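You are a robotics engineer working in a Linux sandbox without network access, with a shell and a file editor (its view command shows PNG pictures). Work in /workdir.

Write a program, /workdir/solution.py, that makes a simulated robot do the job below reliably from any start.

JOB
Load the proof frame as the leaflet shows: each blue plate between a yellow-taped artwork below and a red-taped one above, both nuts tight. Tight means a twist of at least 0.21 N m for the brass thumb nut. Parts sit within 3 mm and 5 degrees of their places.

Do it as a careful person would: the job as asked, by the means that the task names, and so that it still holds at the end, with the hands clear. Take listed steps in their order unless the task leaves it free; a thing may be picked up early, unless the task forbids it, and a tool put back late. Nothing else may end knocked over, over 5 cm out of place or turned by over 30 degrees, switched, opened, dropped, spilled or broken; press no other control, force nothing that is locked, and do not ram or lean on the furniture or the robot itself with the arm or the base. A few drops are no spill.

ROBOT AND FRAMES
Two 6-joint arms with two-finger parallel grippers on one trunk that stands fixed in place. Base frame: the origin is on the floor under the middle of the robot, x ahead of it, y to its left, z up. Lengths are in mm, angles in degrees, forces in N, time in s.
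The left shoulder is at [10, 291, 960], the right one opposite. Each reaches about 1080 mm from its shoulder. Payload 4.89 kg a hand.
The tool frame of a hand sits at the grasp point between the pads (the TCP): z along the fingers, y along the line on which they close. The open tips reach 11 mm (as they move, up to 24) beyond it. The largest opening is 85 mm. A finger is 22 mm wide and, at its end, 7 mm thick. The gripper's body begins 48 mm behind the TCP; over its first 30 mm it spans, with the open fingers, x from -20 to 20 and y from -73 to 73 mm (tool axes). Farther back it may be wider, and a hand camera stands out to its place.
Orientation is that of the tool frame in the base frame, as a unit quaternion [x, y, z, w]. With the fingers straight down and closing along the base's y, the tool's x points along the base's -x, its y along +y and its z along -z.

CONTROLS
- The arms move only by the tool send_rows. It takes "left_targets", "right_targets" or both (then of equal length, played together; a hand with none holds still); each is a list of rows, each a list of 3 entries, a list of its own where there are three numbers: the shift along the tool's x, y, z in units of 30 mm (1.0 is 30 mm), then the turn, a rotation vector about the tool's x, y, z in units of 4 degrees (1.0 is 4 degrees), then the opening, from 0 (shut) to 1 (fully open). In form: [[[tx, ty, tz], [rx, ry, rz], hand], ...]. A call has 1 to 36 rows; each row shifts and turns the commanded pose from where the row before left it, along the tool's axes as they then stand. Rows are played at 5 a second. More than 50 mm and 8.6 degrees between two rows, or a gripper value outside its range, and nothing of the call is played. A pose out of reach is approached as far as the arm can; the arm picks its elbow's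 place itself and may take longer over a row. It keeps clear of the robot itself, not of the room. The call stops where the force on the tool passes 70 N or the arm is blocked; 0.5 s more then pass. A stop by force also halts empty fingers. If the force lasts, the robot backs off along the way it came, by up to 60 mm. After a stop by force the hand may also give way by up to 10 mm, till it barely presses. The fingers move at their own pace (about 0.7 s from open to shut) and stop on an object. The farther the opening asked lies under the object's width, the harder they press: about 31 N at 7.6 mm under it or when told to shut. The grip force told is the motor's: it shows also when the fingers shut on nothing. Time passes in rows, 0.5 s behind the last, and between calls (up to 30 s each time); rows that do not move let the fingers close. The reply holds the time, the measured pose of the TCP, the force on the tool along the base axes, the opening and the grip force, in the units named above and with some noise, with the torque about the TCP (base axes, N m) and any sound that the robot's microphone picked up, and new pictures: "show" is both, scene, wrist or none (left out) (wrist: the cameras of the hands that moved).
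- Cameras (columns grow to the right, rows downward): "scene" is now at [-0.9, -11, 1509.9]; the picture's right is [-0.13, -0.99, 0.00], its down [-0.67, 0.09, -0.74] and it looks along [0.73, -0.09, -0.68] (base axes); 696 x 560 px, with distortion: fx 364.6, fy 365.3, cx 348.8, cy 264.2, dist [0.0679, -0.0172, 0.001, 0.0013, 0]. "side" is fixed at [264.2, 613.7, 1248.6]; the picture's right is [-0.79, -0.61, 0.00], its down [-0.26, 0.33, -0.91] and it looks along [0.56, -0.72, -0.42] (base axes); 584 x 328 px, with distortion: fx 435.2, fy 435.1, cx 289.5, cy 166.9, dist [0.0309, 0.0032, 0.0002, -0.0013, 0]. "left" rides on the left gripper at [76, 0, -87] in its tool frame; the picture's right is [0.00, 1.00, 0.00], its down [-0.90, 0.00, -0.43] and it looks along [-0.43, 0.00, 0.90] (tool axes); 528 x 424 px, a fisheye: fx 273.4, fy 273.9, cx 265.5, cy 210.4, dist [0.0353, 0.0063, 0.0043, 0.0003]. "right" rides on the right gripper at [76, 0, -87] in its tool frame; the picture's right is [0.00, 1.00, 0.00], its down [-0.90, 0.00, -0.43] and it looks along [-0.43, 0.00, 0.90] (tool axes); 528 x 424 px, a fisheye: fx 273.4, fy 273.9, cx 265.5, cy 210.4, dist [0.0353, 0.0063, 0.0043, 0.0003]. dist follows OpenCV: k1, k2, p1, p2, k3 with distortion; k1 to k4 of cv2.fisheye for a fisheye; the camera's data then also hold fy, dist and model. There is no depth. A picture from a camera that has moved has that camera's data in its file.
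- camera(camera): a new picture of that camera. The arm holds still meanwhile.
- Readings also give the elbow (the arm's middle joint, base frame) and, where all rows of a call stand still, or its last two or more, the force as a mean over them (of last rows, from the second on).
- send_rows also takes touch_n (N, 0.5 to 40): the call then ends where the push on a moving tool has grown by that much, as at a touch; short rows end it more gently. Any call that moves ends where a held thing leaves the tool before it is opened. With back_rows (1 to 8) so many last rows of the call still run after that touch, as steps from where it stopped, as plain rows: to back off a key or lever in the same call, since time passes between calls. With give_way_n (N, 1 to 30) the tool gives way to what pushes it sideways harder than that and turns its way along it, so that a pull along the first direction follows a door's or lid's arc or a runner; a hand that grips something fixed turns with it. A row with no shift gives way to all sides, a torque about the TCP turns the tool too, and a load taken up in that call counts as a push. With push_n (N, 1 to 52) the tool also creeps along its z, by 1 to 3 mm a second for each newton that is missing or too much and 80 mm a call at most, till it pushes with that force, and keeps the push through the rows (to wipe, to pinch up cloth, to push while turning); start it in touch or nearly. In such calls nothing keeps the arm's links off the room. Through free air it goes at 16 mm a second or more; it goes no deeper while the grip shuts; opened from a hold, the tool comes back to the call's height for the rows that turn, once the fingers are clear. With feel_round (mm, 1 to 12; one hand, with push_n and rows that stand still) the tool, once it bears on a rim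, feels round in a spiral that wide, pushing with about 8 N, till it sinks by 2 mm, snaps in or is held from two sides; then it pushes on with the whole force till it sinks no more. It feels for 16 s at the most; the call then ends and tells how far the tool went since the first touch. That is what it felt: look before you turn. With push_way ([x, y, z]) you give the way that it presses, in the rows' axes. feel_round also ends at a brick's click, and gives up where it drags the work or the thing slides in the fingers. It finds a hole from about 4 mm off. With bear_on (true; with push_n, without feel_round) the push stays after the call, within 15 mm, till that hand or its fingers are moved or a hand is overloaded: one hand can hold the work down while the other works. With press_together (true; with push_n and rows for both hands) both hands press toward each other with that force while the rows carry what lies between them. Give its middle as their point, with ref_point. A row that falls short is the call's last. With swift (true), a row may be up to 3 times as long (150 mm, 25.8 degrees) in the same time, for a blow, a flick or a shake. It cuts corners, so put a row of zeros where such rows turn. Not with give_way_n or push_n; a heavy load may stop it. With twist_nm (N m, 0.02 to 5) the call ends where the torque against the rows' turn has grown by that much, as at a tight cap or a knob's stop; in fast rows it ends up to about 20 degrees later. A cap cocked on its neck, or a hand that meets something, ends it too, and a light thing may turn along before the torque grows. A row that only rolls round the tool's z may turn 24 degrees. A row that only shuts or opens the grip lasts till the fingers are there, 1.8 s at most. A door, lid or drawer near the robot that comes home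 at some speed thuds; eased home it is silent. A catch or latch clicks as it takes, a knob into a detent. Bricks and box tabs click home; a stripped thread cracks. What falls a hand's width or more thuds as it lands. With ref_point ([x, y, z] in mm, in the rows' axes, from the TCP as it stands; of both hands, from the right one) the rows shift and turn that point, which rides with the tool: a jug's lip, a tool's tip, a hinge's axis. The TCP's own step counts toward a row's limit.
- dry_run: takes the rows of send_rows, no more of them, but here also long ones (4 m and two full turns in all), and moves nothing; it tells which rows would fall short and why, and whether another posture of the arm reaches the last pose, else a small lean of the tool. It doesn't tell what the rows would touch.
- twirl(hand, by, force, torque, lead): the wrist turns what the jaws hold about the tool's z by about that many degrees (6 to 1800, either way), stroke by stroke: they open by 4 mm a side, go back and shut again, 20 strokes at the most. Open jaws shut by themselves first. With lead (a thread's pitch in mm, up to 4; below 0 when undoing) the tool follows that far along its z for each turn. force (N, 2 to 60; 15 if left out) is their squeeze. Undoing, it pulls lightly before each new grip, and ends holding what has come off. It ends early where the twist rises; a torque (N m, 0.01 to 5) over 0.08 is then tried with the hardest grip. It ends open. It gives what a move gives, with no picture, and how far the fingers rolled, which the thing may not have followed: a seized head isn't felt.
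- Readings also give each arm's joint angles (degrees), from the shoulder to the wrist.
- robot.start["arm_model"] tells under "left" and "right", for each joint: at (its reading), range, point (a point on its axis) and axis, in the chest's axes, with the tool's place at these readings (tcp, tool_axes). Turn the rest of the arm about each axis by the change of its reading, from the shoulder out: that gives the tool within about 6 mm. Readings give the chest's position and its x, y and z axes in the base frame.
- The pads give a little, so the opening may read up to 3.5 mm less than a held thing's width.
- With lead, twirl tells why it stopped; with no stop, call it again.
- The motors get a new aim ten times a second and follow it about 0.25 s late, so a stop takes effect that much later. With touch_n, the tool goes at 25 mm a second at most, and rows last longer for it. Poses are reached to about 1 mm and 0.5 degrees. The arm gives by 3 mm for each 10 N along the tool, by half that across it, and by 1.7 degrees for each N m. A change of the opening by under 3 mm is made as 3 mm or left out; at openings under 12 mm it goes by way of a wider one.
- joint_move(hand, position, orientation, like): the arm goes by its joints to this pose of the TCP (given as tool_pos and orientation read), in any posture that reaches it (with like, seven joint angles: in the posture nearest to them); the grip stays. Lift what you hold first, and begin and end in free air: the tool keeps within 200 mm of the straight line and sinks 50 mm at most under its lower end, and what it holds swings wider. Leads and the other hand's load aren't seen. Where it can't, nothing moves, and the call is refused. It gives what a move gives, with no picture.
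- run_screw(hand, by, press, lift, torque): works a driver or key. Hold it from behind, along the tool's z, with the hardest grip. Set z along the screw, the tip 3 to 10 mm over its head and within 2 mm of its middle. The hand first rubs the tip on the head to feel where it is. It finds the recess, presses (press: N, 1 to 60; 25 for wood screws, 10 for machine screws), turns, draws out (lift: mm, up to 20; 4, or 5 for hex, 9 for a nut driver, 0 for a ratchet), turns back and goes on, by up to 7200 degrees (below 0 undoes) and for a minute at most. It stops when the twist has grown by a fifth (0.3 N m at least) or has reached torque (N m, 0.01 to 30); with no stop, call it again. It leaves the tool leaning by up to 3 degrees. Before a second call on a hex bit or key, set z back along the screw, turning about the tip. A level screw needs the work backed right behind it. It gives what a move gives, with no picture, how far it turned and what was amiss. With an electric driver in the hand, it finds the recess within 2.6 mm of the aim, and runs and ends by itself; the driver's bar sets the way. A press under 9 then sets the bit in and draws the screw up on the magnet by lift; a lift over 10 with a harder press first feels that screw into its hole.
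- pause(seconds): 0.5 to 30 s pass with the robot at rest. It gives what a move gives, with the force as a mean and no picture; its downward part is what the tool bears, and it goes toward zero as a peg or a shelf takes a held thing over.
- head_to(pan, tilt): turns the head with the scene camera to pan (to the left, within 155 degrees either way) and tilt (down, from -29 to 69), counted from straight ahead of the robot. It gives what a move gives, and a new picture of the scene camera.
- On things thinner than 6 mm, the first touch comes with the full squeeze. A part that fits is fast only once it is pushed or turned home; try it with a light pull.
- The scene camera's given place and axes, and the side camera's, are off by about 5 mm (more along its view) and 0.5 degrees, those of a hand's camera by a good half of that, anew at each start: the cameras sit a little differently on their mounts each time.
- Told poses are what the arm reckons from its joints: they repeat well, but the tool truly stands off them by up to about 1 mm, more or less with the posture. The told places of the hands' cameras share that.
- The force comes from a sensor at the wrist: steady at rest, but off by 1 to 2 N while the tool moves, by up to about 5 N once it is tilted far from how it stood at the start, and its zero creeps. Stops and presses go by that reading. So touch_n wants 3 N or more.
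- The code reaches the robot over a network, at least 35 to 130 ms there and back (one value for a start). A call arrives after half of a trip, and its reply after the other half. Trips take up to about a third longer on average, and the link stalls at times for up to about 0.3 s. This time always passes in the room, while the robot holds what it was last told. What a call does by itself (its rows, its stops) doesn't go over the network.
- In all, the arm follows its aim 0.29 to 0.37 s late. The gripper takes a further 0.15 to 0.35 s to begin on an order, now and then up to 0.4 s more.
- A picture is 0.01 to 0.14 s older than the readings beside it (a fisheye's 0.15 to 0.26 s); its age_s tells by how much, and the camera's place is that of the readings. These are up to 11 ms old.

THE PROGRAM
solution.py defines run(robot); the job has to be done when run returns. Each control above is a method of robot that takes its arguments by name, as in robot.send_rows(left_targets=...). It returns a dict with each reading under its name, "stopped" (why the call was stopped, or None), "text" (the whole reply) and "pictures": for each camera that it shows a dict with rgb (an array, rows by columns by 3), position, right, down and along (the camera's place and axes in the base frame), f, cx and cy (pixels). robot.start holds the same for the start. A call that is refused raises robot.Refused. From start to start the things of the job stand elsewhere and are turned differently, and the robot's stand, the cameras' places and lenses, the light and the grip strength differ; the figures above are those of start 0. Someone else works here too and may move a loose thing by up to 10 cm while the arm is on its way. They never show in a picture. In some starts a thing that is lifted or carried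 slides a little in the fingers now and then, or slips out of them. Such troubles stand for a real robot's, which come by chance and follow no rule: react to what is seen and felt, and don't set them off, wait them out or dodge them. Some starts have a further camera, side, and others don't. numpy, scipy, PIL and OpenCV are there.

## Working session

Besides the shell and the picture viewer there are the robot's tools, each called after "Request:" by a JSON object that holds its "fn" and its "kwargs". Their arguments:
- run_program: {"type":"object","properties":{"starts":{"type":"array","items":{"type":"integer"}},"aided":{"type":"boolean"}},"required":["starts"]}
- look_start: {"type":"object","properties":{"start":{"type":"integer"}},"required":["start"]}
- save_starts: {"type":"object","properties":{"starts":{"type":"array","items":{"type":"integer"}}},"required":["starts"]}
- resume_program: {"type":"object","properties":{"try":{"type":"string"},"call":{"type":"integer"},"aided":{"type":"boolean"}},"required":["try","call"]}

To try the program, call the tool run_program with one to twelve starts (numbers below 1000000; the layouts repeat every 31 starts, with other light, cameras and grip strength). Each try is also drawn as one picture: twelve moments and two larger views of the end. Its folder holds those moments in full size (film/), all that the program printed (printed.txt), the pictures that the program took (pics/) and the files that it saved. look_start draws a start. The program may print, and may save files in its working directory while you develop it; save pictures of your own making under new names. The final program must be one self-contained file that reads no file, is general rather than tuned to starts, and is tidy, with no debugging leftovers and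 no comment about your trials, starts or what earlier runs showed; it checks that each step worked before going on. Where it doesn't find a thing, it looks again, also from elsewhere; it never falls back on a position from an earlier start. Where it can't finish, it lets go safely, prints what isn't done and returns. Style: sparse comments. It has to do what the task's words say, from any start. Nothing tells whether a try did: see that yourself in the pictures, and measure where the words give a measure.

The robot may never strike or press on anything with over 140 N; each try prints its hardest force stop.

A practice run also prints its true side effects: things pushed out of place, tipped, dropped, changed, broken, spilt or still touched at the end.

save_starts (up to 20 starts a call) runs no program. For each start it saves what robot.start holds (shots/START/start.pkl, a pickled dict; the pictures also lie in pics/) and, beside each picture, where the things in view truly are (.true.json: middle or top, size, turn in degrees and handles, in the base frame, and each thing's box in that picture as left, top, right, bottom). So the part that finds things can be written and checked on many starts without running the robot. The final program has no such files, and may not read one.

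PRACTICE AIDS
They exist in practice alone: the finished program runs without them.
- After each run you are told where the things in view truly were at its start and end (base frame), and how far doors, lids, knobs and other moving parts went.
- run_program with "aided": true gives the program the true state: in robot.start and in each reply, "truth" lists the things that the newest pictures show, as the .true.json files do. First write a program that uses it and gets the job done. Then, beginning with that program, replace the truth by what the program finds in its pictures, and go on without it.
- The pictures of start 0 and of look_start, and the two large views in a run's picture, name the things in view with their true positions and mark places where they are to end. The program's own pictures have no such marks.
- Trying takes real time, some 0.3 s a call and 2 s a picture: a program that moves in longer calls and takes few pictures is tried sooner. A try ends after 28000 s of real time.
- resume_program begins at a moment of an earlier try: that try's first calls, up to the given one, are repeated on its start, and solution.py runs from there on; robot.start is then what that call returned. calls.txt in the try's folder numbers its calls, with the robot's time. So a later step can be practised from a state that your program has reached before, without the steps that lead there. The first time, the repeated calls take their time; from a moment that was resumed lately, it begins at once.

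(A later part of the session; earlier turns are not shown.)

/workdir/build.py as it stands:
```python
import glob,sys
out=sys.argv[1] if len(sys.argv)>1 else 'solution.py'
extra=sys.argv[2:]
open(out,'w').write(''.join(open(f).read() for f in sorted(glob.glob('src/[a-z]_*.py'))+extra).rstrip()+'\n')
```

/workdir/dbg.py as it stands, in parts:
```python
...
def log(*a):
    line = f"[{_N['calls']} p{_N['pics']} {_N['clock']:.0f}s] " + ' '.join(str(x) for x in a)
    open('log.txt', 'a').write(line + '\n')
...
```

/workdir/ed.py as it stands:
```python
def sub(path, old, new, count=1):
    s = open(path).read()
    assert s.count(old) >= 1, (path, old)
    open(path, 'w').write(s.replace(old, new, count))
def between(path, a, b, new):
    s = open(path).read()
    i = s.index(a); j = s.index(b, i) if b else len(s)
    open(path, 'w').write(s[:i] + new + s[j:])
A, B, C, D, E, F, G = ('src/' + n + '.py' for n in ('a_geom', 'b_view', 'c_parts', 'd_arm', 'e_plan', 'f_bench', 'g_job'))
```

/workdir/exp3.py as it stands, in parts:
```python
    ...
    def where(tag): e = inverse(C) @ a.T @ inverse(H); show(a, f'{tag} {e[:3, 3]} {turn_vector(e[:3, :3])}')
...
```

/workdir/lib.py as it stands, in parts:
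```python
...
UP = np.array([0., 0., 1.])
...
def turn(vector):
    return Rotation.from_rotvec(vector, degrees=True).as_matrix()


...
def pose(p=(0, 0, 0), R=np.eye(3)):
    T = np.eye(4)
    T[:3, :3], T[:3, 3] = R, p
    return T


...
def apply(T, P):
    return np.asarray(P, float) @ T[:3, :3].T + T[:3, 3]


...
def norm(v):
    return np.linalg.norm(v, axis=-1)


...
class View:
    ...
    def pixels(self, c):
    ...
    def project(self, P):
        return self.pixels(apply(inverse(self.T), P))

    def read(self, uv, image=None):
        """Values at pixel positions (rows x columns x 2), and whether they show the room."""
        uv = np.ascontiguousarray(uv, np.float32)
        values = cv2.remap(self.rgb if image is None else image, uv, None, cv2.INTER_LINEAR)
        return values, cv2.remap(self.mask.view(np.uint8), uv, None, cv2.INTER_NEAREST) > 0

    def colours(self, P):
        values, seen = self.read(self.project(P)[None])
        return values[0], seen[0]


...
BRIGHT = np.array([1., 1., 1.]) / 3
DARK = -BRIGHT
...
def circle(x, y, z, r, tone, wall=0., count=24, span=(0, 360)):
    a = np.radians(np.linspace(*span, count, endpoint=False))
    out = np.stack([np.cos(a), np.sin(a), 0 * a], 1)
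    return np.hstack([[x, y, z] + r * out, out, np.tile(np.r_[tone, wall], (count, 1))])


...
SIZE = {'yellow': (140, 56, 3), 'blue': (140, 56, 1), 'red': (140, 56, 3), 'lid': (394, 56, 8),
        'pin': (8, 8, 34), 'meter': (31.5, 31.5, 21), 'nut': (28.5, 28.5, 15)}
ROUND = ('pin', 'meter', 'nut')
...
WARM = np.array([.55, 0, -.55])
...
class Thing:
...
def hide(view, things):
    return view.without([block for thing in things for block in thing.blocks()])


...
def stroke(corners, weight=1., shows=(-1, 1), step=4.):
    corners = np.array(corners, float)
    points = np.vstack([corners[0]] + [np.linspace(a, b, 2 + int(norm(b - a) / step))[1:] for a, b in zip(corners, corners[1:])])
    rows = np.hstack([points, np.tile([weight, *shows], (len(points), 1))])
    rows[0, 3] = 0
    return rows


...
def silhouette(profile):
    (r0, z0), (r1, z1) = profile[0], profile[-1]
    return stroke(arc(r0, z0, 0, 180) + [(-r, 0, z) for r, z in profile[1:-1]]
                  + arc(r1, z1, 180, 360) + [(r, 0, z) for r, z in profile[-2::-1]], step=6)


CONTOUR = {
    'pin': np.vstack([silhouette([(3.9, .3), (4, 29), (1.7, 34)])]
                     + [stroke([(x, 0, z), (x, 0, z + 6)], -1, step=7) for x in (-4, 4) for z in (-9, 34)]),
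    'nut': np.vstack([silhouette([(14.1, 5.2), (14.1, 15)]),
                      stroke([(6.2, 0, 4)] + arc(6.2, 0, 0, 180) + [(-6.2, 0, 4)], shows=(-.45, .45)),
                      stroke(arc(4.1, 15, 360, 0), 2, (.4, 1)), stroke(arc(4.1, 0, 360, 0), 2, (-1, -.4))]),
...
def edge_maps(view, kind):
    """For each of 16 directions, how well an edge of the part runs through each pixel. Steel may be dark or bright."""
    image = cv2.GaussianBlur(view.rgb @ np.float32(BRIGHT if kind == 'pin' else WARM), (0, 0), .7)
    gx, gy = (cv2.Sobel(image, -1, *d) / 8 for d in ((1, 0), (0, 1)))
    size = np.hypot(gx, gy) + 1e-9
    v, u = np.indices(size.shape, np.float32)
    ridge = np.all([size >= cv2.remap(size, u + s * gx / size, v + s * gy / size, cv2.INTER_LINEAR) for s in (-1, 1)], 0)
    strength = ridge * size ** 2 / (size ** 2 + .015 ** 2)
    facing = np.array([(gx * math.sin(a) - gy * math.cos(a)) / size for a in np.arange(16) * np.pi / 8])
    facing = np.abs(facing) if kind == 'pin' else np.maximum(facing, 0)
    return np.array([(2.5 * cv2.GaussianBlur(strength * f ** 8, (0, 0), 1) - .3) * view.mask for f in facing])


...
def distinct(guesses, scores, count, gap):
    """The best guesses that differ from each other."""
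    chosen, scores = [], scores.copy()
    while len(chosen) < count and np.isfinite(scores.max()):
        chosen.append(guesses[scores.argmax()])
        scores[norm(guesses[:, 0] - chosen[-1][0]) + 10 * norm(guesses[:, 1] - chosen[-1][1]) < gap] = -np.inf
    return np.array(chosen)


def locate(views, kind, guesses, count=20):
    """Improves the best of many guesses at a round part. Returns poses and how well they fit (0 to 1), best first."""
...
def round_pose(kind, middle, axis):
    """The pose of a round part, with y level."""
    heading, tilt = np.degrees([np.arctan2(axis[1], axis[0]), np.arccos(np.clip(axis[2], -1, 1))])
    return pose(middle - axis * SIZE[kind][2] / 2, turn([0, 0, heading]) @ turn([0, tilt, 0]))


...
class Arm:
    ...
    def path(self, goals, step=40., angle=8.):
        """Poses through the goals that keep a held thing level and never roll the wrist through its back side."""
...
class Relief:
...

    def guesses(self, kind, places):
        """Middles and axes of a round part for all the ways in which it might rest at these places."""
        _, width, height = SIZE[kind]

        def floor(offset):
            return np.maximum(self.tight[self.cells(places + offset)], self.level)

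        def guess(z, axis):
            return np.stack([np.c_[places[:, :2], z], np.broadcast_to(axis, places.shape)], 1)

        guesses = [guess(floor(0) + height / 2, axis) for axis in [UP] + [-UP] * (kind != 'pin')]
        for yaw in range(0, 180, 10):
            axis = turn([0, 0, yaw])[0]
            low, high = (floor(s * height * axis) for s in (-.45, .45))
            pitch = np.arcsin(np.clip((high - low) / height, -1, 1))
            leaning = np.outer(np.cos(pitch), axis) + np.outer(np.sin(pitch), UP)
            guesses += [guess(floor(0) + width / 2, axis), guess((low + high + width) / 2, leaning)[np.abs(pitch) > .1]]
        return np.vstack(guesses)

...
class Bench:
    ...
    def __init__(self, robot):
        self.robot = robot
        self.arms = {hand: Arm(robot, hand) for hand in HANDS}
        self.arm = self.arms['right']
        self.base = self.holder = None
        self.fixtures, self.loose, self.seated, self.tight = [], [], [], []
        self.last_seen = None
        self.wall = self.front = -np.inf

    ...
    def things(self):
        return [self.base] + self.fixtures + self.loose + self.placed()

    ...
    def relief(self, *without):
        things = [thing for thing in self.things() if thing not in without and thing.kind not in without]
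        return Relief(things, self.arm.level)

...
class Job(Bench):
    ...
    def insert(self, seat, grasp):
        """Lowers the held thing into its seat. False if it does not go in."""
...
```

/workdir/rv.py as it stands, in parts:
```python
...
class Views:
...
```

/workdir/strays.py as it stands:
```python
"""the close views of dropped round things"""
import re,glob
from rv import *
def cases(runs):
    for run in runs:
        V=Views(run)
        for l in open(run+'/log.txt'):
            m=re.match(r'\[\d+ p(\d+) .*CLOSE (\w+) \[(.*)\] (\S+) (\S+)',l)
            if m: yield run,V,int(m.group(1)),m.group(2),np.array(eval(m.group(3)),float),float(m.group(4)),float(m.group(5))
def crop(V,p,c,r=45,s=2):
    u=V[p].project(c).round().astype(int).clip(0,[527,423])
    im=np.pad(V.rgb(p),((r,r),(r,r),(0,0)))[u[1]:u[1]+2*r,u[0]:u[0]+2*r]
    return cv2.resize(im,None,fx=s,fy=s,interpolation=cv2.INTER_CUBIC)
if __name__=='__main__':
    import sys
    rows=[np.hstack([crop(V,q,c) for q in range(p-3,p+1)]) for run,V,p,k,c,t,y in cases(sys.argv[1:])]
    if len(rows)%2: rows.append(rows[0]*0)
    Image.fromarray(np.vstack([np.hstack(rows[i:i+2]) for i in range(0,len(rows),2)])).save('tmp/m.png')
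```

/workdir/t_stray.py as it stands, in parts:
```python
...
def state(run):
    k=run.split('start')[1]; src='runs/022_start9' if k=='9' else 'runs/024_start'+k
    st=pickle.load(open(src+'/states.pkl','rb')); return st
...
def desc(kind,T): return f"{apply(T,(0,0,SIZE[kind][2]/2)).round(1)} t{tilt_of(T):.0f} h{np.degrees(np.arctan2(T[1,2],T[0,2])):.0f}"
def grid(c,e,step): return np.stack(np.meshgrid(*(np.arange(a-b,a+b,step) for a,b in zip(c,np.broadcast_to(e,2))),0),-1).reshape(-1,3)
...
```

View /workdir/tmp/m.png

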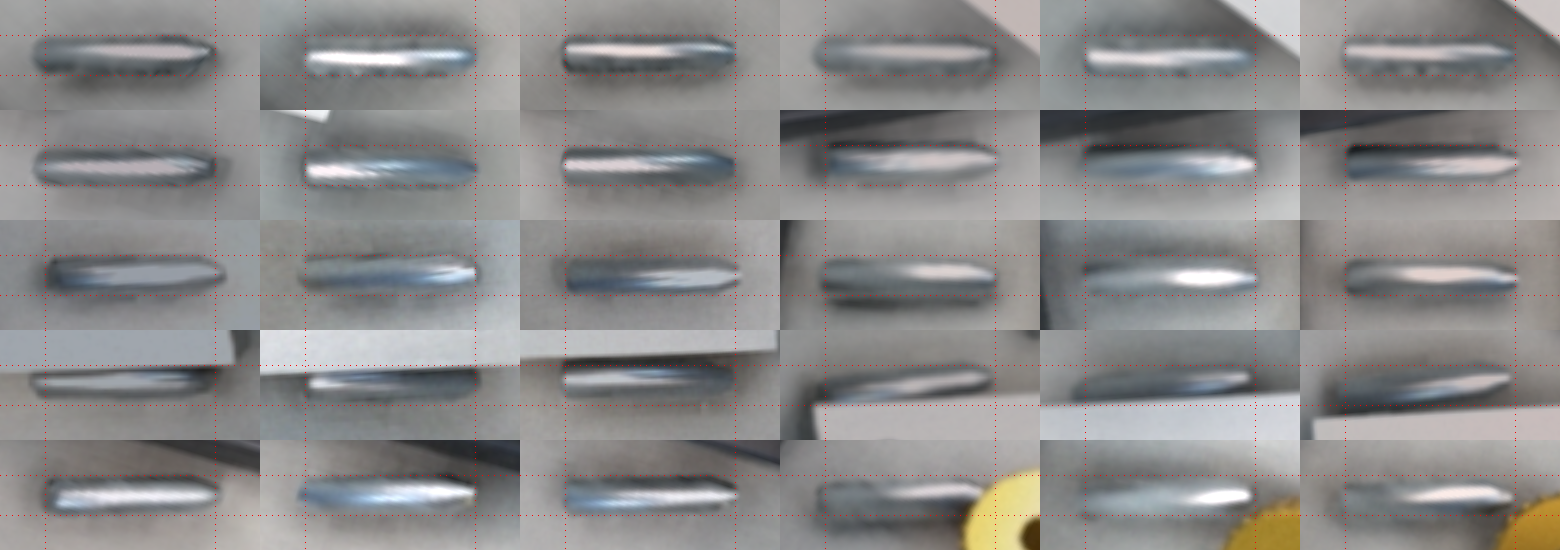

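```bash
cd /workdir && cat > tmp/t6.py <<'E'
import sys; sys.path.insert(0,'.')
from t_stray import *
import lib
def maps(soft):
    def f(view,kind):
        image = cv2.GaussianBlur(view.rgb @ np.float32(BRIGHT), (0, 0), .7)
        gx, gy = (cv2.Sobel(image, -1, *d) / 8 for d in ((1, 0), (0, 1)))
        size = np.hypot(gx, gy) + 1e-9
        v, u = np.indices(size.shape, np.float32)
        ridge = np.all([size >= cv2.remap(size, u + s * gx / size, v + s * gy / size, cv2.INTER_LINEAR) for s in (-1, 1)], 0)
        strength = ridge * size ** 2 / (size ** 2 + soft ** 2)
        facing = np.array([(gx * math.sin(a) - gy * math.cos(a)) / size for a in np.arange(16) * np.pi / 8])
        facing = np.maximum(facing, 0)
        return np.array([(2.5 * cv2.GaussianBlur(strength * f ** 8, (0, 0), 1) - .15) * view.mask for f in facing])
    return f
C=[c for c in cases(sorted(glob.glob('runs/029*')+glob.glob('runs/03[0-2]*'))) if c[3]=='pin']
data=[(relief(state(run)),[V[q] for q in (p-2,p-1,p)],c,t) for run,V,p,kind,c,t,y in C]
ends=[-132,0,-106,0,96,0,-88,72,-127,0,99,0,-177,93,159,0]
def contour(r,hw,hl,ends,z1=28,tip=1.7,neg=1):
    s=silhouette([(r,.3),(r,z1),(tip,34)]); s[(s[:,2]>z1+.5)|(np.abs(s[:,1])>.01),3]*=ends
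    b=s[::-1].copy(); b[:,3]=np.roll(b[:,3],1)
    return np.vstack([s,b]+[stroke([(x,0,15-13*np.sign(-x)),(x,0,15+13*np.sign(-x))],hl,(-.6,.6),6) for x in (-hw,hw)]
       +[stroke([(x,0,z),(x,0,z+6)][::d],-neg,step=7) for x in (-r,r) for z in (-9,34) for d in (1,-1)])
for name,soft,cont in (('r4 hl0',.015,contour(4,1.6,0,1)),('r4 hl1',.015,contour(4,1.6,1,1)),('r3.7 hl1',.015,contour(3.7,1.6,1,1)),('r3.7 hl1 e2',.015,contour(3.7,1.6,1,2)),
      ('r3.7 .008 e2',.008,contour(3.7,1.6,1,2)),('hw1.2',.01,contour(3.7,1.2,1,2)),('z29',.01,contour(3.8,1.4,1,2,29)),('z27',.01,contour(3.8,1.4,1,2,27)),('neg0',.01,contour(3.8,1.4,1,2,28,1.7,0))):
    lib.edge_maps=maps(soft); lib.CONTOUR['pin']=cont; out=[]
    for (R,views,c,t),h in zip(data,ends):
        G=R.guesses('pin',grid(c[:2]+(1.3,-1.1),10 if t else 5,2)); G=G[(np.abs(G[:,1,2])>.9)==(t==0)]
        f=lib.locate(views,'pin',G); T,s=f[0]; m=apply(T,(0,0,17)); u=turn([0,0,h])[:,0]; e=m-c
        if t:
            b=[max([b for a,b in f if a[:3,2]@u*k>0]+[0]) for k in (1,-1)]
            out.append(f'{abs(np.cross(u,e)[2]):.1f}{"^" if abs(e[2])>3 else ""},{e@u:.0f}/{200*(b[0]-b[1]):.0f}/{100*s-30:.0f}')
        else: out.append(f'[{norm(e[:2]):.1f}/{100*s-30:.0f}]')
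    print(f'{name:13}',' '.join(out))
E
python tmp/t6.py
```

```text
r4 hl0        0.1,0/7/19 [0.8/20] 0.4,0/6/17 [0.6/9] 0.1,1/4/16 [1.7/12] 1.1,-1/-1/12 0.2,0/3/15 3.1,-1/-0/14 [0.5/9] 0.7,0/2/10 [0.6/5] 3.0,1/1/14 0.8,-1/3/11 3.5,-1/0/11 [0.8/15]
r4 hl1        0.3,0/8/27 [0.8/20] 0.3,0/3/23 [0.6/9] 0.2,0/-0/19 [1.7/12] 2.2^,3/0/18 0.0,0/2/26 0.3,-0/3/20 [0.5/9] 0.5,1/2/17 [0.6/5] 0.1,1/2/18 0.9,3/1/13 0.3,-2/-0/11 [0.8/15]
r3.7 hl1      0.2,0/6/27 [0.8/17] 0.4,-1/3/23 [0.3/8] 0.0,2/1/20 [1.8/11] 2.0^,1/1/19 0.0,0/2/24 0.3,-0/2/20 [0.3/7] 0.5,0/2/18 [1.0/4] 0.3,1/3/19 0.7,3/-1/14 0.2,-1/2/12 [0.9/14]
r3.7 hl1 e2   0.3,0/8/23 [0.8/15] 0.5,-1/6/21 [0.3/7] 0.2,1/2/19 [1.8/10] 2.0^,2/1/16 0.1,0/2/21 0.2,-0/2/16 [0.4/7] 0.6,0/3/16 [1.0/4] 0.3,1/2/16 0.7,-1/-1/11 0.2,-1/5/11 [1.0/12]
r3.7 .008 e2  0.2,0/9/25 [0.8/16] 0.5,-1/6/23 [0.3/7] 0.3,1/2/20 [1.8/11] 2.0^,2/1/17 0.1,0/3/22 0.2,-0/2/18 [0.4/8] 0.5,-0/3/17 [1.0/4] 0.3,1/2/19 0.6,-1/-1/12 0.2,-1/6/12 [0.9/13]
hw1.2         0.5,-0/11/26 [0.8/16] 0.4,-1/6/23 [0.3/7] 0.2,0/2/19 [1.8/11] 0.2,-1/2/15 0.1,0/1/21 0.3,-0/2/18 [0.4/7] 0.7,-0/4/17 [1.0/4] 0.5,1/1/17 0.2,-1/-1/13 0.1,-1/3/12 [0.9/12]
z29           0.3,-0/9/26 [0.8/19] 0.3,-1/6/24 [0.4/8] 0.0,1/2/21 [1.7/12] 2.2^,-1/1/16 0.1,0/1/23 0.1,-0/4/19 [0.4/8] 0.7,-0/2/16 [0.7/5] 0.3,0/3/19 0.8,3/1/13 0.3,-1/1/12 [0.9/14]
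z27           0.5,-0/10/25 [0.9/16] 0.3,-1/7/24 [0.3/8] 0.0,1/3/20 [1.8/10] 1.9^,-1/-0/16 0.1,-1/-1/22 0.2,-0/2/18 [0.2/7] 0.6,-0/2/16 [0.5/4] 0.3,0/-1/17 0.8,3/1/13 0.1,-1/4/12 [1.0/12]
neg0          0.2,0/10/23 [0.7/15] 0.4,-1/7/21 [0.4/6] 0.0,1/3/17 [1.7/9] 2.1^,-1/2/16 0.1,0/2/20 0.3,-0/3/16 [0.3/7] 0.7,-0/5/15 [0.6/3] 0.4,1/1/15 0.4,-1/-2/12 0.2,-1/3/10 [0.9/10]
```

```bash
cd /workdir && cp -r src old/src_v3 && cat > src/c_round.py <<'E'


# ---------------------------------------------------------------- round parts in any attitude

# A contour is drawn about the part's axis, with the camera toward y, and has the brighter or warmer side on its left.
# Each row holds a corner (3), the weight of the stroke that ends there, and the range of the cosine between
# the axis and the way to the camera in which that stroke shows.

def stroke(corners, weight=1., shows=(-1, 1), step=6.):
    corners = np.array(corners, float)
    legs = [np.linspace(a, b, 2 + int(norm(b - a) / step))[1:] for a, b in zip(corners, corners[1:])]
    points = np.vstack([corners[0]] + legs)
    rows = np.hstack([points, np.tile([weight, *shows], (len(points), 1))])
    rows[0, 3] = 0
    return rows


def either_way(corners, weight=1.):
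    """Steel may be darker or brighter than what is behind it."""
    return np.vstack([stroke(corners, weight), stroke(corners[::-1], weight)])


def arc(r, z, start, end):
    angles = np.radians(np.linspace(start, end, 3 + int(r * abs(end - start) / 300)))
    return [(r * np.cos(a), r * np.sin(a), z) for a in angles]


def drum(r, z0, z1):
    return stroke(arc(r, z0, 0, 180) + arc(r, z1, 180, 360) + [(r, 0, z0)])


CONTOUR = {
    'pin': np.vstack([either_way(arc(3.8, .3, 0, 180), 2),
                      either_way([(-3.8, 0, 29)] + arc(1.7, 34, 180, 360) + [(3.8, 0, 29)], 2)]
                     + [either_way([(x, 0, z0), (x, 0, z1)], weight)
                        for x in (-3.8, 3.8) for z0, z1, weight in ((-9, -3.1, -1), (0, 29, 1), (34, 39.9, -1))]
                     + [stroke([(x, 0, 15 + 10 * x), (x, 0, 15 - 10 * x)], shows=(-.6, .6)) for x in (-1.3, 1.3)]),
    'nut': np.vstack([drum(14.1, 5.2, 15),
                      stroke([(6.2, 0, 4)] + arc(6.2, 0, 0, 180) + [(-6.2, 0, 4)], shows=(-.45, .45)),
                      stroke(arc(4.1, 15, 360, 0), 2, (.4, 1)), stroke(arc(4.1, 0, 360, 0), 2, (-1, -.4))]),
    'meter': np.vstack([drum(15.75, .5, 20.2), stroke(arc(10.8, 21.2, 360, 0), shows=(.3, 1))]),
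}


def middle_of(thing):
    return apply(thing.T, (0, 0, SIZE[thing.kind][2] / 2))


def round_pose(kind, middle, axis):
    """The pose of a round part, with y level."""
    heading, tilt = np.degrees([np.arctan2(axis[1], axis[0]), np.arccos(np.clip(axis[2], -1, 1))])
    return pose(middle - axis * SIZE[kind][2] / 2, turn([0, 0, heading]) @ turn([0, tilt, 0]))


def edge_maps(view, kind):
    """For each of 16 directions, how well an edge of the part runs through each pixel."""
    image = cv2.GaussianBlur(view.rgb @ np.float32(BRIGHT if kind == 'pin' else WARM), (0, 0), .7)
    gx, gy = (cv2.Sobel(image, -1, *d) / 8 for d in ((1, 0), (0, 1)))
    size = np.hypot(gx, gy) + 1e-9
    v, u = np.indices(size.shape, np.float32)
    beside = [cv2.remap(size, u + s * gx / size, v + s * gy / size, cv2.INTER_LINEAR) for s in (-1, 1)]
    strength = (size >= np.maximum(*beside)) * size ** 2 / (size ** 2 + .012 ** 2)
    facing = [np.maximum(gx * math.sin(a) - gy * math.cos(a), 0) / size for a in np.arange(16) * np.pi / 8]
    return np.array([(2.5 * cv2.GaussianBlur(strength * f ** 8, (0, 0), 1) - .15) * view.mask for f in facing])


def agreement(view, maps, kind, guesses):
    """For each guess (the part's middle and axis): the length of contour that is on edges, and the whole length."""
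    rows = CONTOUR[kind]
    middles, axes = np.moveaxis(np.float32((guesses - [view.T[:3, 3], (0, 0, 0)]) @ view.T[:3, :3]), 1, 0)
    distance = norm(middles)[:, None]
    cosine = -(middles * axes).sum(1, keepdims=True) / distance
    sign = np.sign(cosine)
    y = -(middles / distance + cosine * axes) * sign + np.float32(1e-4)
    y /= norm(y)[:, None]
    corners = np.float32(rows[:, :3] - (0, 0, SIZE[kind][2] / 2))
    uv = view.pixels(middles[:, None] + corners @ np.stack([np.cross(y, axes), y, axes], 1))
    steps = np.diff(uv, axis=1) * sign[..., None]
    direction = np.rint(np.arctan2(steps[..., 1], steps[..., 0]) * (8 / np.pi)).astype(int) % 16
    weight = norm(steps) * distance / view.f[0] * rows[1:, 3] * ((cosine >= rows[1:, 4]) & (cosine <= rows[1:, 5]))
    match = maps[(direction, *view.cells((uv[:, 1:] + uv[:, :-1]) / 2))]
    return (weight * match).sum(1), np.maximum(weight, 0).sum(1)


def distinct(guesses, scores, count, gap):
    """The best guesses that differ from each other."""
    chosen, scores = [], scores.copy()
    while len(chosen) < count and np.isfinite(scores).any():
        chosen.append(guesses[scores.argmax()])
        scores[norm(guesses[:, 0] - chosen[-1][0]) + 10 * norm(guesses[:, 1] - chosen[-1][1]) < gap] = -np.inf
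    return np.array(chosen)


def locate(views, kind, guesses):
    """Improves the best of many guesses at a round part. Returns its pose and how well that fits."""
    sights = [(view, edge_maps(view, kind)) for view in views]

    def match(guesses):
        parts = np.array_split(guesses, 1 + len(guesses) // 5000)
        return sum(np.hstack([agreement(*sight, kind, part) for part in parts]) for sight in sights)

    guesses = distinct(guesses, match(guesses)[0], 20, 8)
    guesses = np.vstack([guesses, guesses[np.abs(guesses[:, 1, 2]) < .9] * [[1], [-1]]])
    random = np.random.default_rng(0)
    for spread in np.geomspace(2.5, .25, 12):
        steps = random.normal(size=(len(guesses), 150, 2, 3)) * [[spread], [spread / 18]]
        if kind == 'pin':
            # A pin's faint edges tell too little of its height, so it stays on what it rests on.
            steps[:, :, 0, 2], steps[:, :, 1] = 0, steps[:, :, 1, :1] * np.cross(UP, guesses[:, None, 1])
        steps[:, 0] = 0
        trials = guesses[:, None] + steps
        trials[:, :, 1] /= norm(trials[:, :, 1])[..., None]
        best = match(trials.reshape(-1, 2, 3))[0].reshape(len(guesses), -1).argmax(1)
        guesses = trials[np.arange(len(guesses)), best]
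    scores, lengths = match(guesses)
    best = scores.argmax()
    return round_pose(kind, *guesses[best]), scores[best] / lengths[best]


def tint(view, kind):
    """How much each pixel looks like brass, or like the orange meter."""
    r, g, b = np.moveaxis(cv2.GaussianBlur(view.rgb, (0, 0), 1), -1, 0)
    return np.clip((r - b - .06) / .12, 0, 1) * ((g - b > .55 * (r - b)) == (kind == 'nut'))


def changes(before, after, level):
    """How much each pixel differs between two pictures from the same place, leaving out warm-coloured things."""
    bench = np.c_[after.T[:2, 3] + np.mgrid[0:201:50, -150:151:50].reshape(2, -1).T, np.full(35, level)]
    warp = cv2.findHomography(before.project(bench), after.project(bench))[0]
    pair = cv2.warpPerspective(before.rgb, warp, before.mask.shape[::-1], borderMode=cv2.BORDER_REPLICATE), after.rgb
    old, new = (np.log(cv2.GaussianBlur(rgb, (0, 0), .7) + .15) for rgb in pair)
    new -= cv2.medianBlur(np.clip((new - old) * 200 + 128, 0, 255).astype(np.uint8), 31) / np.float32(200) - .64
    cross = cv2.getStructuringElement(cv2.MORPH_CROSS, (3, 3))
    excess = np.maximum(new - cv2.dilate(old, cross), cv2.erode(old, cross) - new).mean(2)
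    warm = ndimage.binary_dilation(np.maximum(*(rgb @ WARM for rgb in pair)) > .1, iterations=7)
    return np.clip(excess / .15, 0, 1) * ~warm


def likeliest(sights, kind, guesses):
    """The guesses that best fill a patch in the images of several views."""
    _, width, height = SIZE[kind]
    inside = [(s * height, t * width) for s in np.linspace(-.42, .42, 7) for t in (-.3, 0, .3)]
    around = ([(s * height, t * (width / 2 + 7)) for s in (-.4, 0, .4) for t in (-1, 1)]
              + [(s * (height / 2 + 8), t * width) for s in (-1, 1) for t in (-.3, .3)])

    def mean(spots):
        total, count = 0, 0
        for view, image in sights:
            side = np.cross(guesses[:, 1], guesses[:, 0] - view.T[:3, 3]) + 1e-9
            axes = np.stack([guesses[:, 1], side / norm(side)[:, None]], 1)
            cells = view.cells(view.project(guesses[:, :1] + np.array(spots) @ axes))
            total, count = total + (image * view.mask)[cells].mean(1), count + view.mask[cells].mean(1)
        return total / np.maximum(count, 2)

    guesses = guesses[np.argsort(-mean([(0, 0)]))[:30000]]
    scores = mean(inside) - mean(around)
    return distinct(guesses, np.where(scores > .15, scores, -np.inf), 4, 35)


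def is_filled(view, T):
    """Whether a pin stands in the dark hole whose mouth is at T."""
    hole, _ = view.colours(apply(T, np.vstack([circle(0, 0, 0, r, DARK, count=n)[:, :3] for r, n in ((1.2, 6), (2.8, 12))])))
    rim, _ = view.colours(apply(T, circle(0, 0, 0, 6.8, DARK)[:, :3]))
    return np.median(hole) > .45 * np.percentile(rim, 75)
E
python - <<'E'
from ed import *
sub(B,'''    def read(self, uv, image=None):
        """Values at pixel positions (rows x columns x 2), and whether they show the room."""
        uv = np.ascontiguousarray(uv, np.float32)
        values = cv2.remap(self.rgb if image is None else image, uv, None, cv2.INTER_LINEAR)
''','''    def cells(self, uv):
        return tuple(np.moveaxis(np.clip(uv[..., ::-1] + .5, 0, np.subtract(self.mask.shape, 1)).astype(int), -1, 0))

    def read(self, uv):
        """Colours at pixel positions (rows x columns x 2), and whether they show the room."""
        uv = np.ascontiguousarray(uv, np.float32)
        values = cv2.remap(self.rgb, uv, None, cv2.INTER_LINEAR)
''')
sub(E,'''    def guesses(self, kind, places):
        """Middles and axes of a round part for all the ways in which it might rest at these places."""
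        _, width, height = SIZE[kind]
''','''    def guesses(self, kind, centre, extent, step=2.):
        """Middles and axes of a round part for all the ways in which it might rest around centre."""
        _, width, height = SIZE[kind]
        ranges = (np.arange(c - e, c + e + .1, step) for c, e in zip(centre, np.broadcast_to(extent, 2)))
        places = np.stack(np.meshgrid(*ranges, 0), -1).reshape(-1, 3)
''')
E
python build.py lib.py
cat > tmp/t4.py <<'E'
import sys; sys.path.insert(0,'.')
from t_stray import *
for run in sorted(glob.glob('runs/029*')+glob.glob('runs/03[1-2]*')):
    V=Views(run); S=Views('runs/024_start'+run.split('start')[1]); n=max(V.meta); st=state(run); R=relief(st); pairs=[]
    H=[T for k,T in st['fixtures'] if k=='holder'][0]
    known=[Thing(*t) for t in st['loose'] if t[0] not in ('nut','meter')]
    for p in range(n-3,n+1):
        q=min((q for q in S.meta if q<18 and S.meta[q][1]==V.meta[p][1]),key=lambda q:norm(S.meta[q][2][:3,3]-V.meta[p][2][:3,3]))
        ref=S[q]; ref.T=ref.tool@V.meta[p][3]; pairs.append((ref,hide(V[p],known)))
    tr=[(k,c,t) for _,_,p,k,c,t,y in cases([run])]
    for kind in ROUND:
        t0=time.time()
        sights=[(v,changes(r,v,R.level) if kind=='pin' else tint(v,kind)) for r,v in pairs]
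        G=R.guesses(kind,st['base'][:2,3]-(20,0),(190,400),2.5); f=likeliest(sights,kind,G)
        print(run,kind,len(G),round(time.time()-t0,1))
        for g in f:
            k,c,t=min(tr,key=lambda x:norm(x[1]-g[0]))
            print('   ',g[0].round(),g[1].round(2), (f'{k} err {(g[0]-c).round(1)} t{t}' if norm(g[0]-c)<25 else ''))
for run,V,p,kind,c,t,y in cases(sorted(glob.glob('runs/029*')+glob.glob('runs/03[0-2]*'))):
    R=relief(state(run)); G=R.guesses(kind,c[:2]+(3.3,-2.1),12 if t or kind!='pin' else 5)
    if kind=='pin': G=G[(np.abs(G[:,1,2])>.9)==(t==0)]
    T,s=locate([V[q] for q in (p-2,p-1,p)],kind,G); print(kind,c,t,desc(kind,T),(apply(T,(0,0,SIZE[kind][2]/2))-c).round(1),round(s,2))
E
python tmp/t4.py
```

```text
runs/029_start11 pin 1184011 2.3
    [ 754. -189.  745.] [-0.77 -0.64  0.  ] pin err [ 1.6 -1.9  0.8] t90.0
    [ 809. -231.  787.] [0. 0. 1.] pin err [-1.4 -2.4  0.8] t0.0
    [ 721. -239.  745.] [-0.34 -0.94  0.  ] pin err [0.1 0.1 0.8] t90.0
    [ 786. -321.  771.] [0. 0. 1.] pin err [ 0.1 -0.4  0.8] t0.0
runs/029_start11 meter 1174143 1.8
    [ 669. -314.  751.] [-0. -0. -1.] meter err [-5.4 16.1  1.3] t0.0
    [ 671. -346.  751.] [0. 0. 1.] meter err [ -2.9 -16.4   1.3] t0.0
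    [ 686. -326.  757.] [-0.98 -0.17  0.  ] meter err [12.1  3.6  6.6] t0.0
    [ 689. -309.  757.] [ 0.77 -0.64  0.  ] 
runs/029_start11 nut 1132354 1.6
    [ 824. -119.  784.] [ 0.94 -0.34  0.  ] nut err [ 0.6 -0.9  6.1] t8.0
    [ 661. -279.  755.] [1. 0. 0.] 
    [ 824. -111.  768.] [-0.94 -0.34  0.  ] nut err [ 0.6  6.6 -9.9] t8.0
    [ 666. -264.  755.] [-0.87 -0.5   0.  ] 
runs/031_start8 pin 1190408 1.9
    [767. -44. 744.] [ 0. -1.  0.] pin err [ 1.9 -3.9  0.3] t90.0
    [734. -86. 744.] [-0.5  -0.87  0.  ] pin err [ 4.4 -0.4  0.3] t90.0
    [787. -89. 770.] [0. 0. 1.] pin err [1.9 2.1 0.3] t0.0
    [764. -61. 757.] [0. 0. 1.] 
runs/031_start8 meter 1182803 1.7
    [739.  -4. 751.] [-0. -0. -1.] meter err [  1.4 -10.9   0.8] t0.0
    [742.  21. 751.] [0. 0. 1.] meter err [ 3.9 14.1  0.8] t0.0
    [724.   4. 762.] [-0.81 -0.14  0.57] meter err [-13.6  -3.4  12. ] t0.0
runs/031_start8 nut 1137391 1.7
    [ 724. -336.  755.] [-0.98 -0.17  0.  ] nut err [1.4 4.6 7.5] t180.0
    [ 707. -289.  755.] [ 0.98 -0.17  0.  ] 
    [ 712. -271.  755.] [-0.64 -0.77  0.  ] 
    [ 729. -321.  755.] [ 0.94 -0.34  0.  ] nut err [ 6.4 19.6  7.5] t180.0
runs/032_start10 pin 1165232 2.1
    [744. -69. 744.] [1. 0. 0.] pin err [ 0.3 -4.3  0.2] t90.0
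    [ 849. -319.  765.] [ 0.76 -0.44 -0.47] pin err [  6.3  -7.3 -20.8] t0.0
    [ 752. -199.  744.] [ 0.87 -0.5   0.  ] pin err [ 2.8 -0.3  0.2] t90.0
    [719. -99. 744.] [-0.17 -0.98  0.  ] pin err [ 1.3 -1.3  0.2] t90.0
runs/032_start10 meter 1159377 1.8
    [ 744. -139.  756.] [-0.98 -0.17  0.  ] meter err [-0.7  0.7  5.9] t0.0
    [ 759. -147.  756.] [ 0.94 -0.34  0.  ] meter err [14.3 -6.8  5.9] t0.0
    [ 729. -137.  756.] [1. 0. 0.] meter err [-15.7   3.2   5.9] t0.0
    [ 737. -162.  756.] [ 0. -1.  0.] meter err [ -8.2 -21.8   5.9] t0.0
runs/032_start10 nut 1121507 1.7
    [804. -22. 783.] [ 0.87 -0.5   0.  ] nut err [1.3 1.2 5.4] t8.0
    [ 694. -204.  754.] [ 0.77 -0.64  0.  ] 
    [792. -34. 783.] [-0.94 -0.34  0.  ] nut err [-11.2 -11.3   5.4] t8.0
    [ 684. -222.  748.] [0. 0. 1.] 
pin [ 752. -187.  744.] 90.0 [ 751.3 -187.2  744.8] t90 h-132 [-0.7 -0.2  0.8] 0.25
pin [ 810. -229.  786.] 0.0 [ 810.6 -229.5  786.8] t0 h0 [ 0.6 -0.5  0.8] 0.18
pin [ 721. -239.  744.] 90.0 [ 721.5 -238.8  744.8] t90 h-106 [0.5 0.2 0.8] 0.23
pin [ 786. -321.  770.] 0.0 [ 786.4 -321.1  770.8] t0 h0 [ 0.4 -0.1  0.8] 0.07
meter [ 674. -330.  750.] 0.0 [ 674.4 -329.2  752.3] t2 h-109 [0.4 0.8 2.3] 0.62
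nut [ 823. -118.  778.] 8.0 [ 822.7 -118.   779.1] t8 h-75 [-0.3 -0.   1.1] 0.41
pin [ 689. -229.  744.] 90.0 [ 689.  -227.9  742.7] t90 h97 [ 0.   1.1 -1.3] 0.19
pin [ 771. -126.  770.] 0.0 [ 770.1 -124.6  768.7] t0 h0 [-0.9  1.4 -1.3] 0.1
pin [718. -95. 744.] 90.0 [717.9 -93.2 742.7] t90 h91 [-0.1  1.8 -1.3] 0.14
pin [757.  58. 744.] 90.0 [756.7  57.6 742.7] t90 h72 [-0.3 -0.4 -1.3] 0.21
meter [741. -99. 750.] 0.0 [740.9 -98.5 749.7] t2 h159 [-0.1  0.5 -0.3] 0.59
nut [ 764. -336.  755.] 90.0 [ 764.  -334.6  753.7] t92 h-93 [ 0.   1.4 -1.3] 0.38
pin [730. -86. 744.] 90.0 [730.  -85.7 744.3] t90 h-125 [-0.   0.3  0.3] 0.17
pin [785. -91. 770.] 0.0 [785.5 -91.2 770.3] t0 h0 [ 0.5 -0.2  0.3] 0.07
pin [765. -40. 744.] 90.0 [765.6 -39.5 744.3] t90 h100 [0.6 0.5 0.3] 0.15
pin [ 776. -161.  770.] 0.0 [ 776.3 -161.5  770.3] t0 h0 [ 0.3 -0.5  0.3] 0.04
meter [738.   7. 750.] 0.0 [738.1   7.5 750.6] t2 h131 [0.1 0.5 0.6] 0.64
nut [ 723. -341.  747.] 180.0 [ 723.7 -340.2  748.4] t175 h131 [0.7 0.8 1.4] 0.56
pin [744. -65. 744.] 90.0 [743.4 -65.3 744.2] t90 h-178 [-0.6 -0.3  0.2] 0.17
pin [718. -98. 744.] 90.0 [718.6 -95.1 744.2] t90 h93 [0.6 2.9 0.2] 0.12
pin [ 749. -199.  744.] 90.0 [ 750.1 -199.7  744.2] t90 h155 [ 1.1 -0.7  0.2] 0.11
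pin [ 843. -312.  786.] 0.0 [ 843.7 -312.5  786.2] t0 h0 [ 0.7 -0.5  0.2] 0.13
meter [ 745. -140.  750.] 0.0 [ 745.6 -140.3  750.2] t2 h-108 [ 0.6 -0.3  0.2] 0.64
nut [803. -23. 778.] 8.0 [803.  -23.  777.7] t13 h-107 [ 0.  -0.  -0.3] 0.46
```

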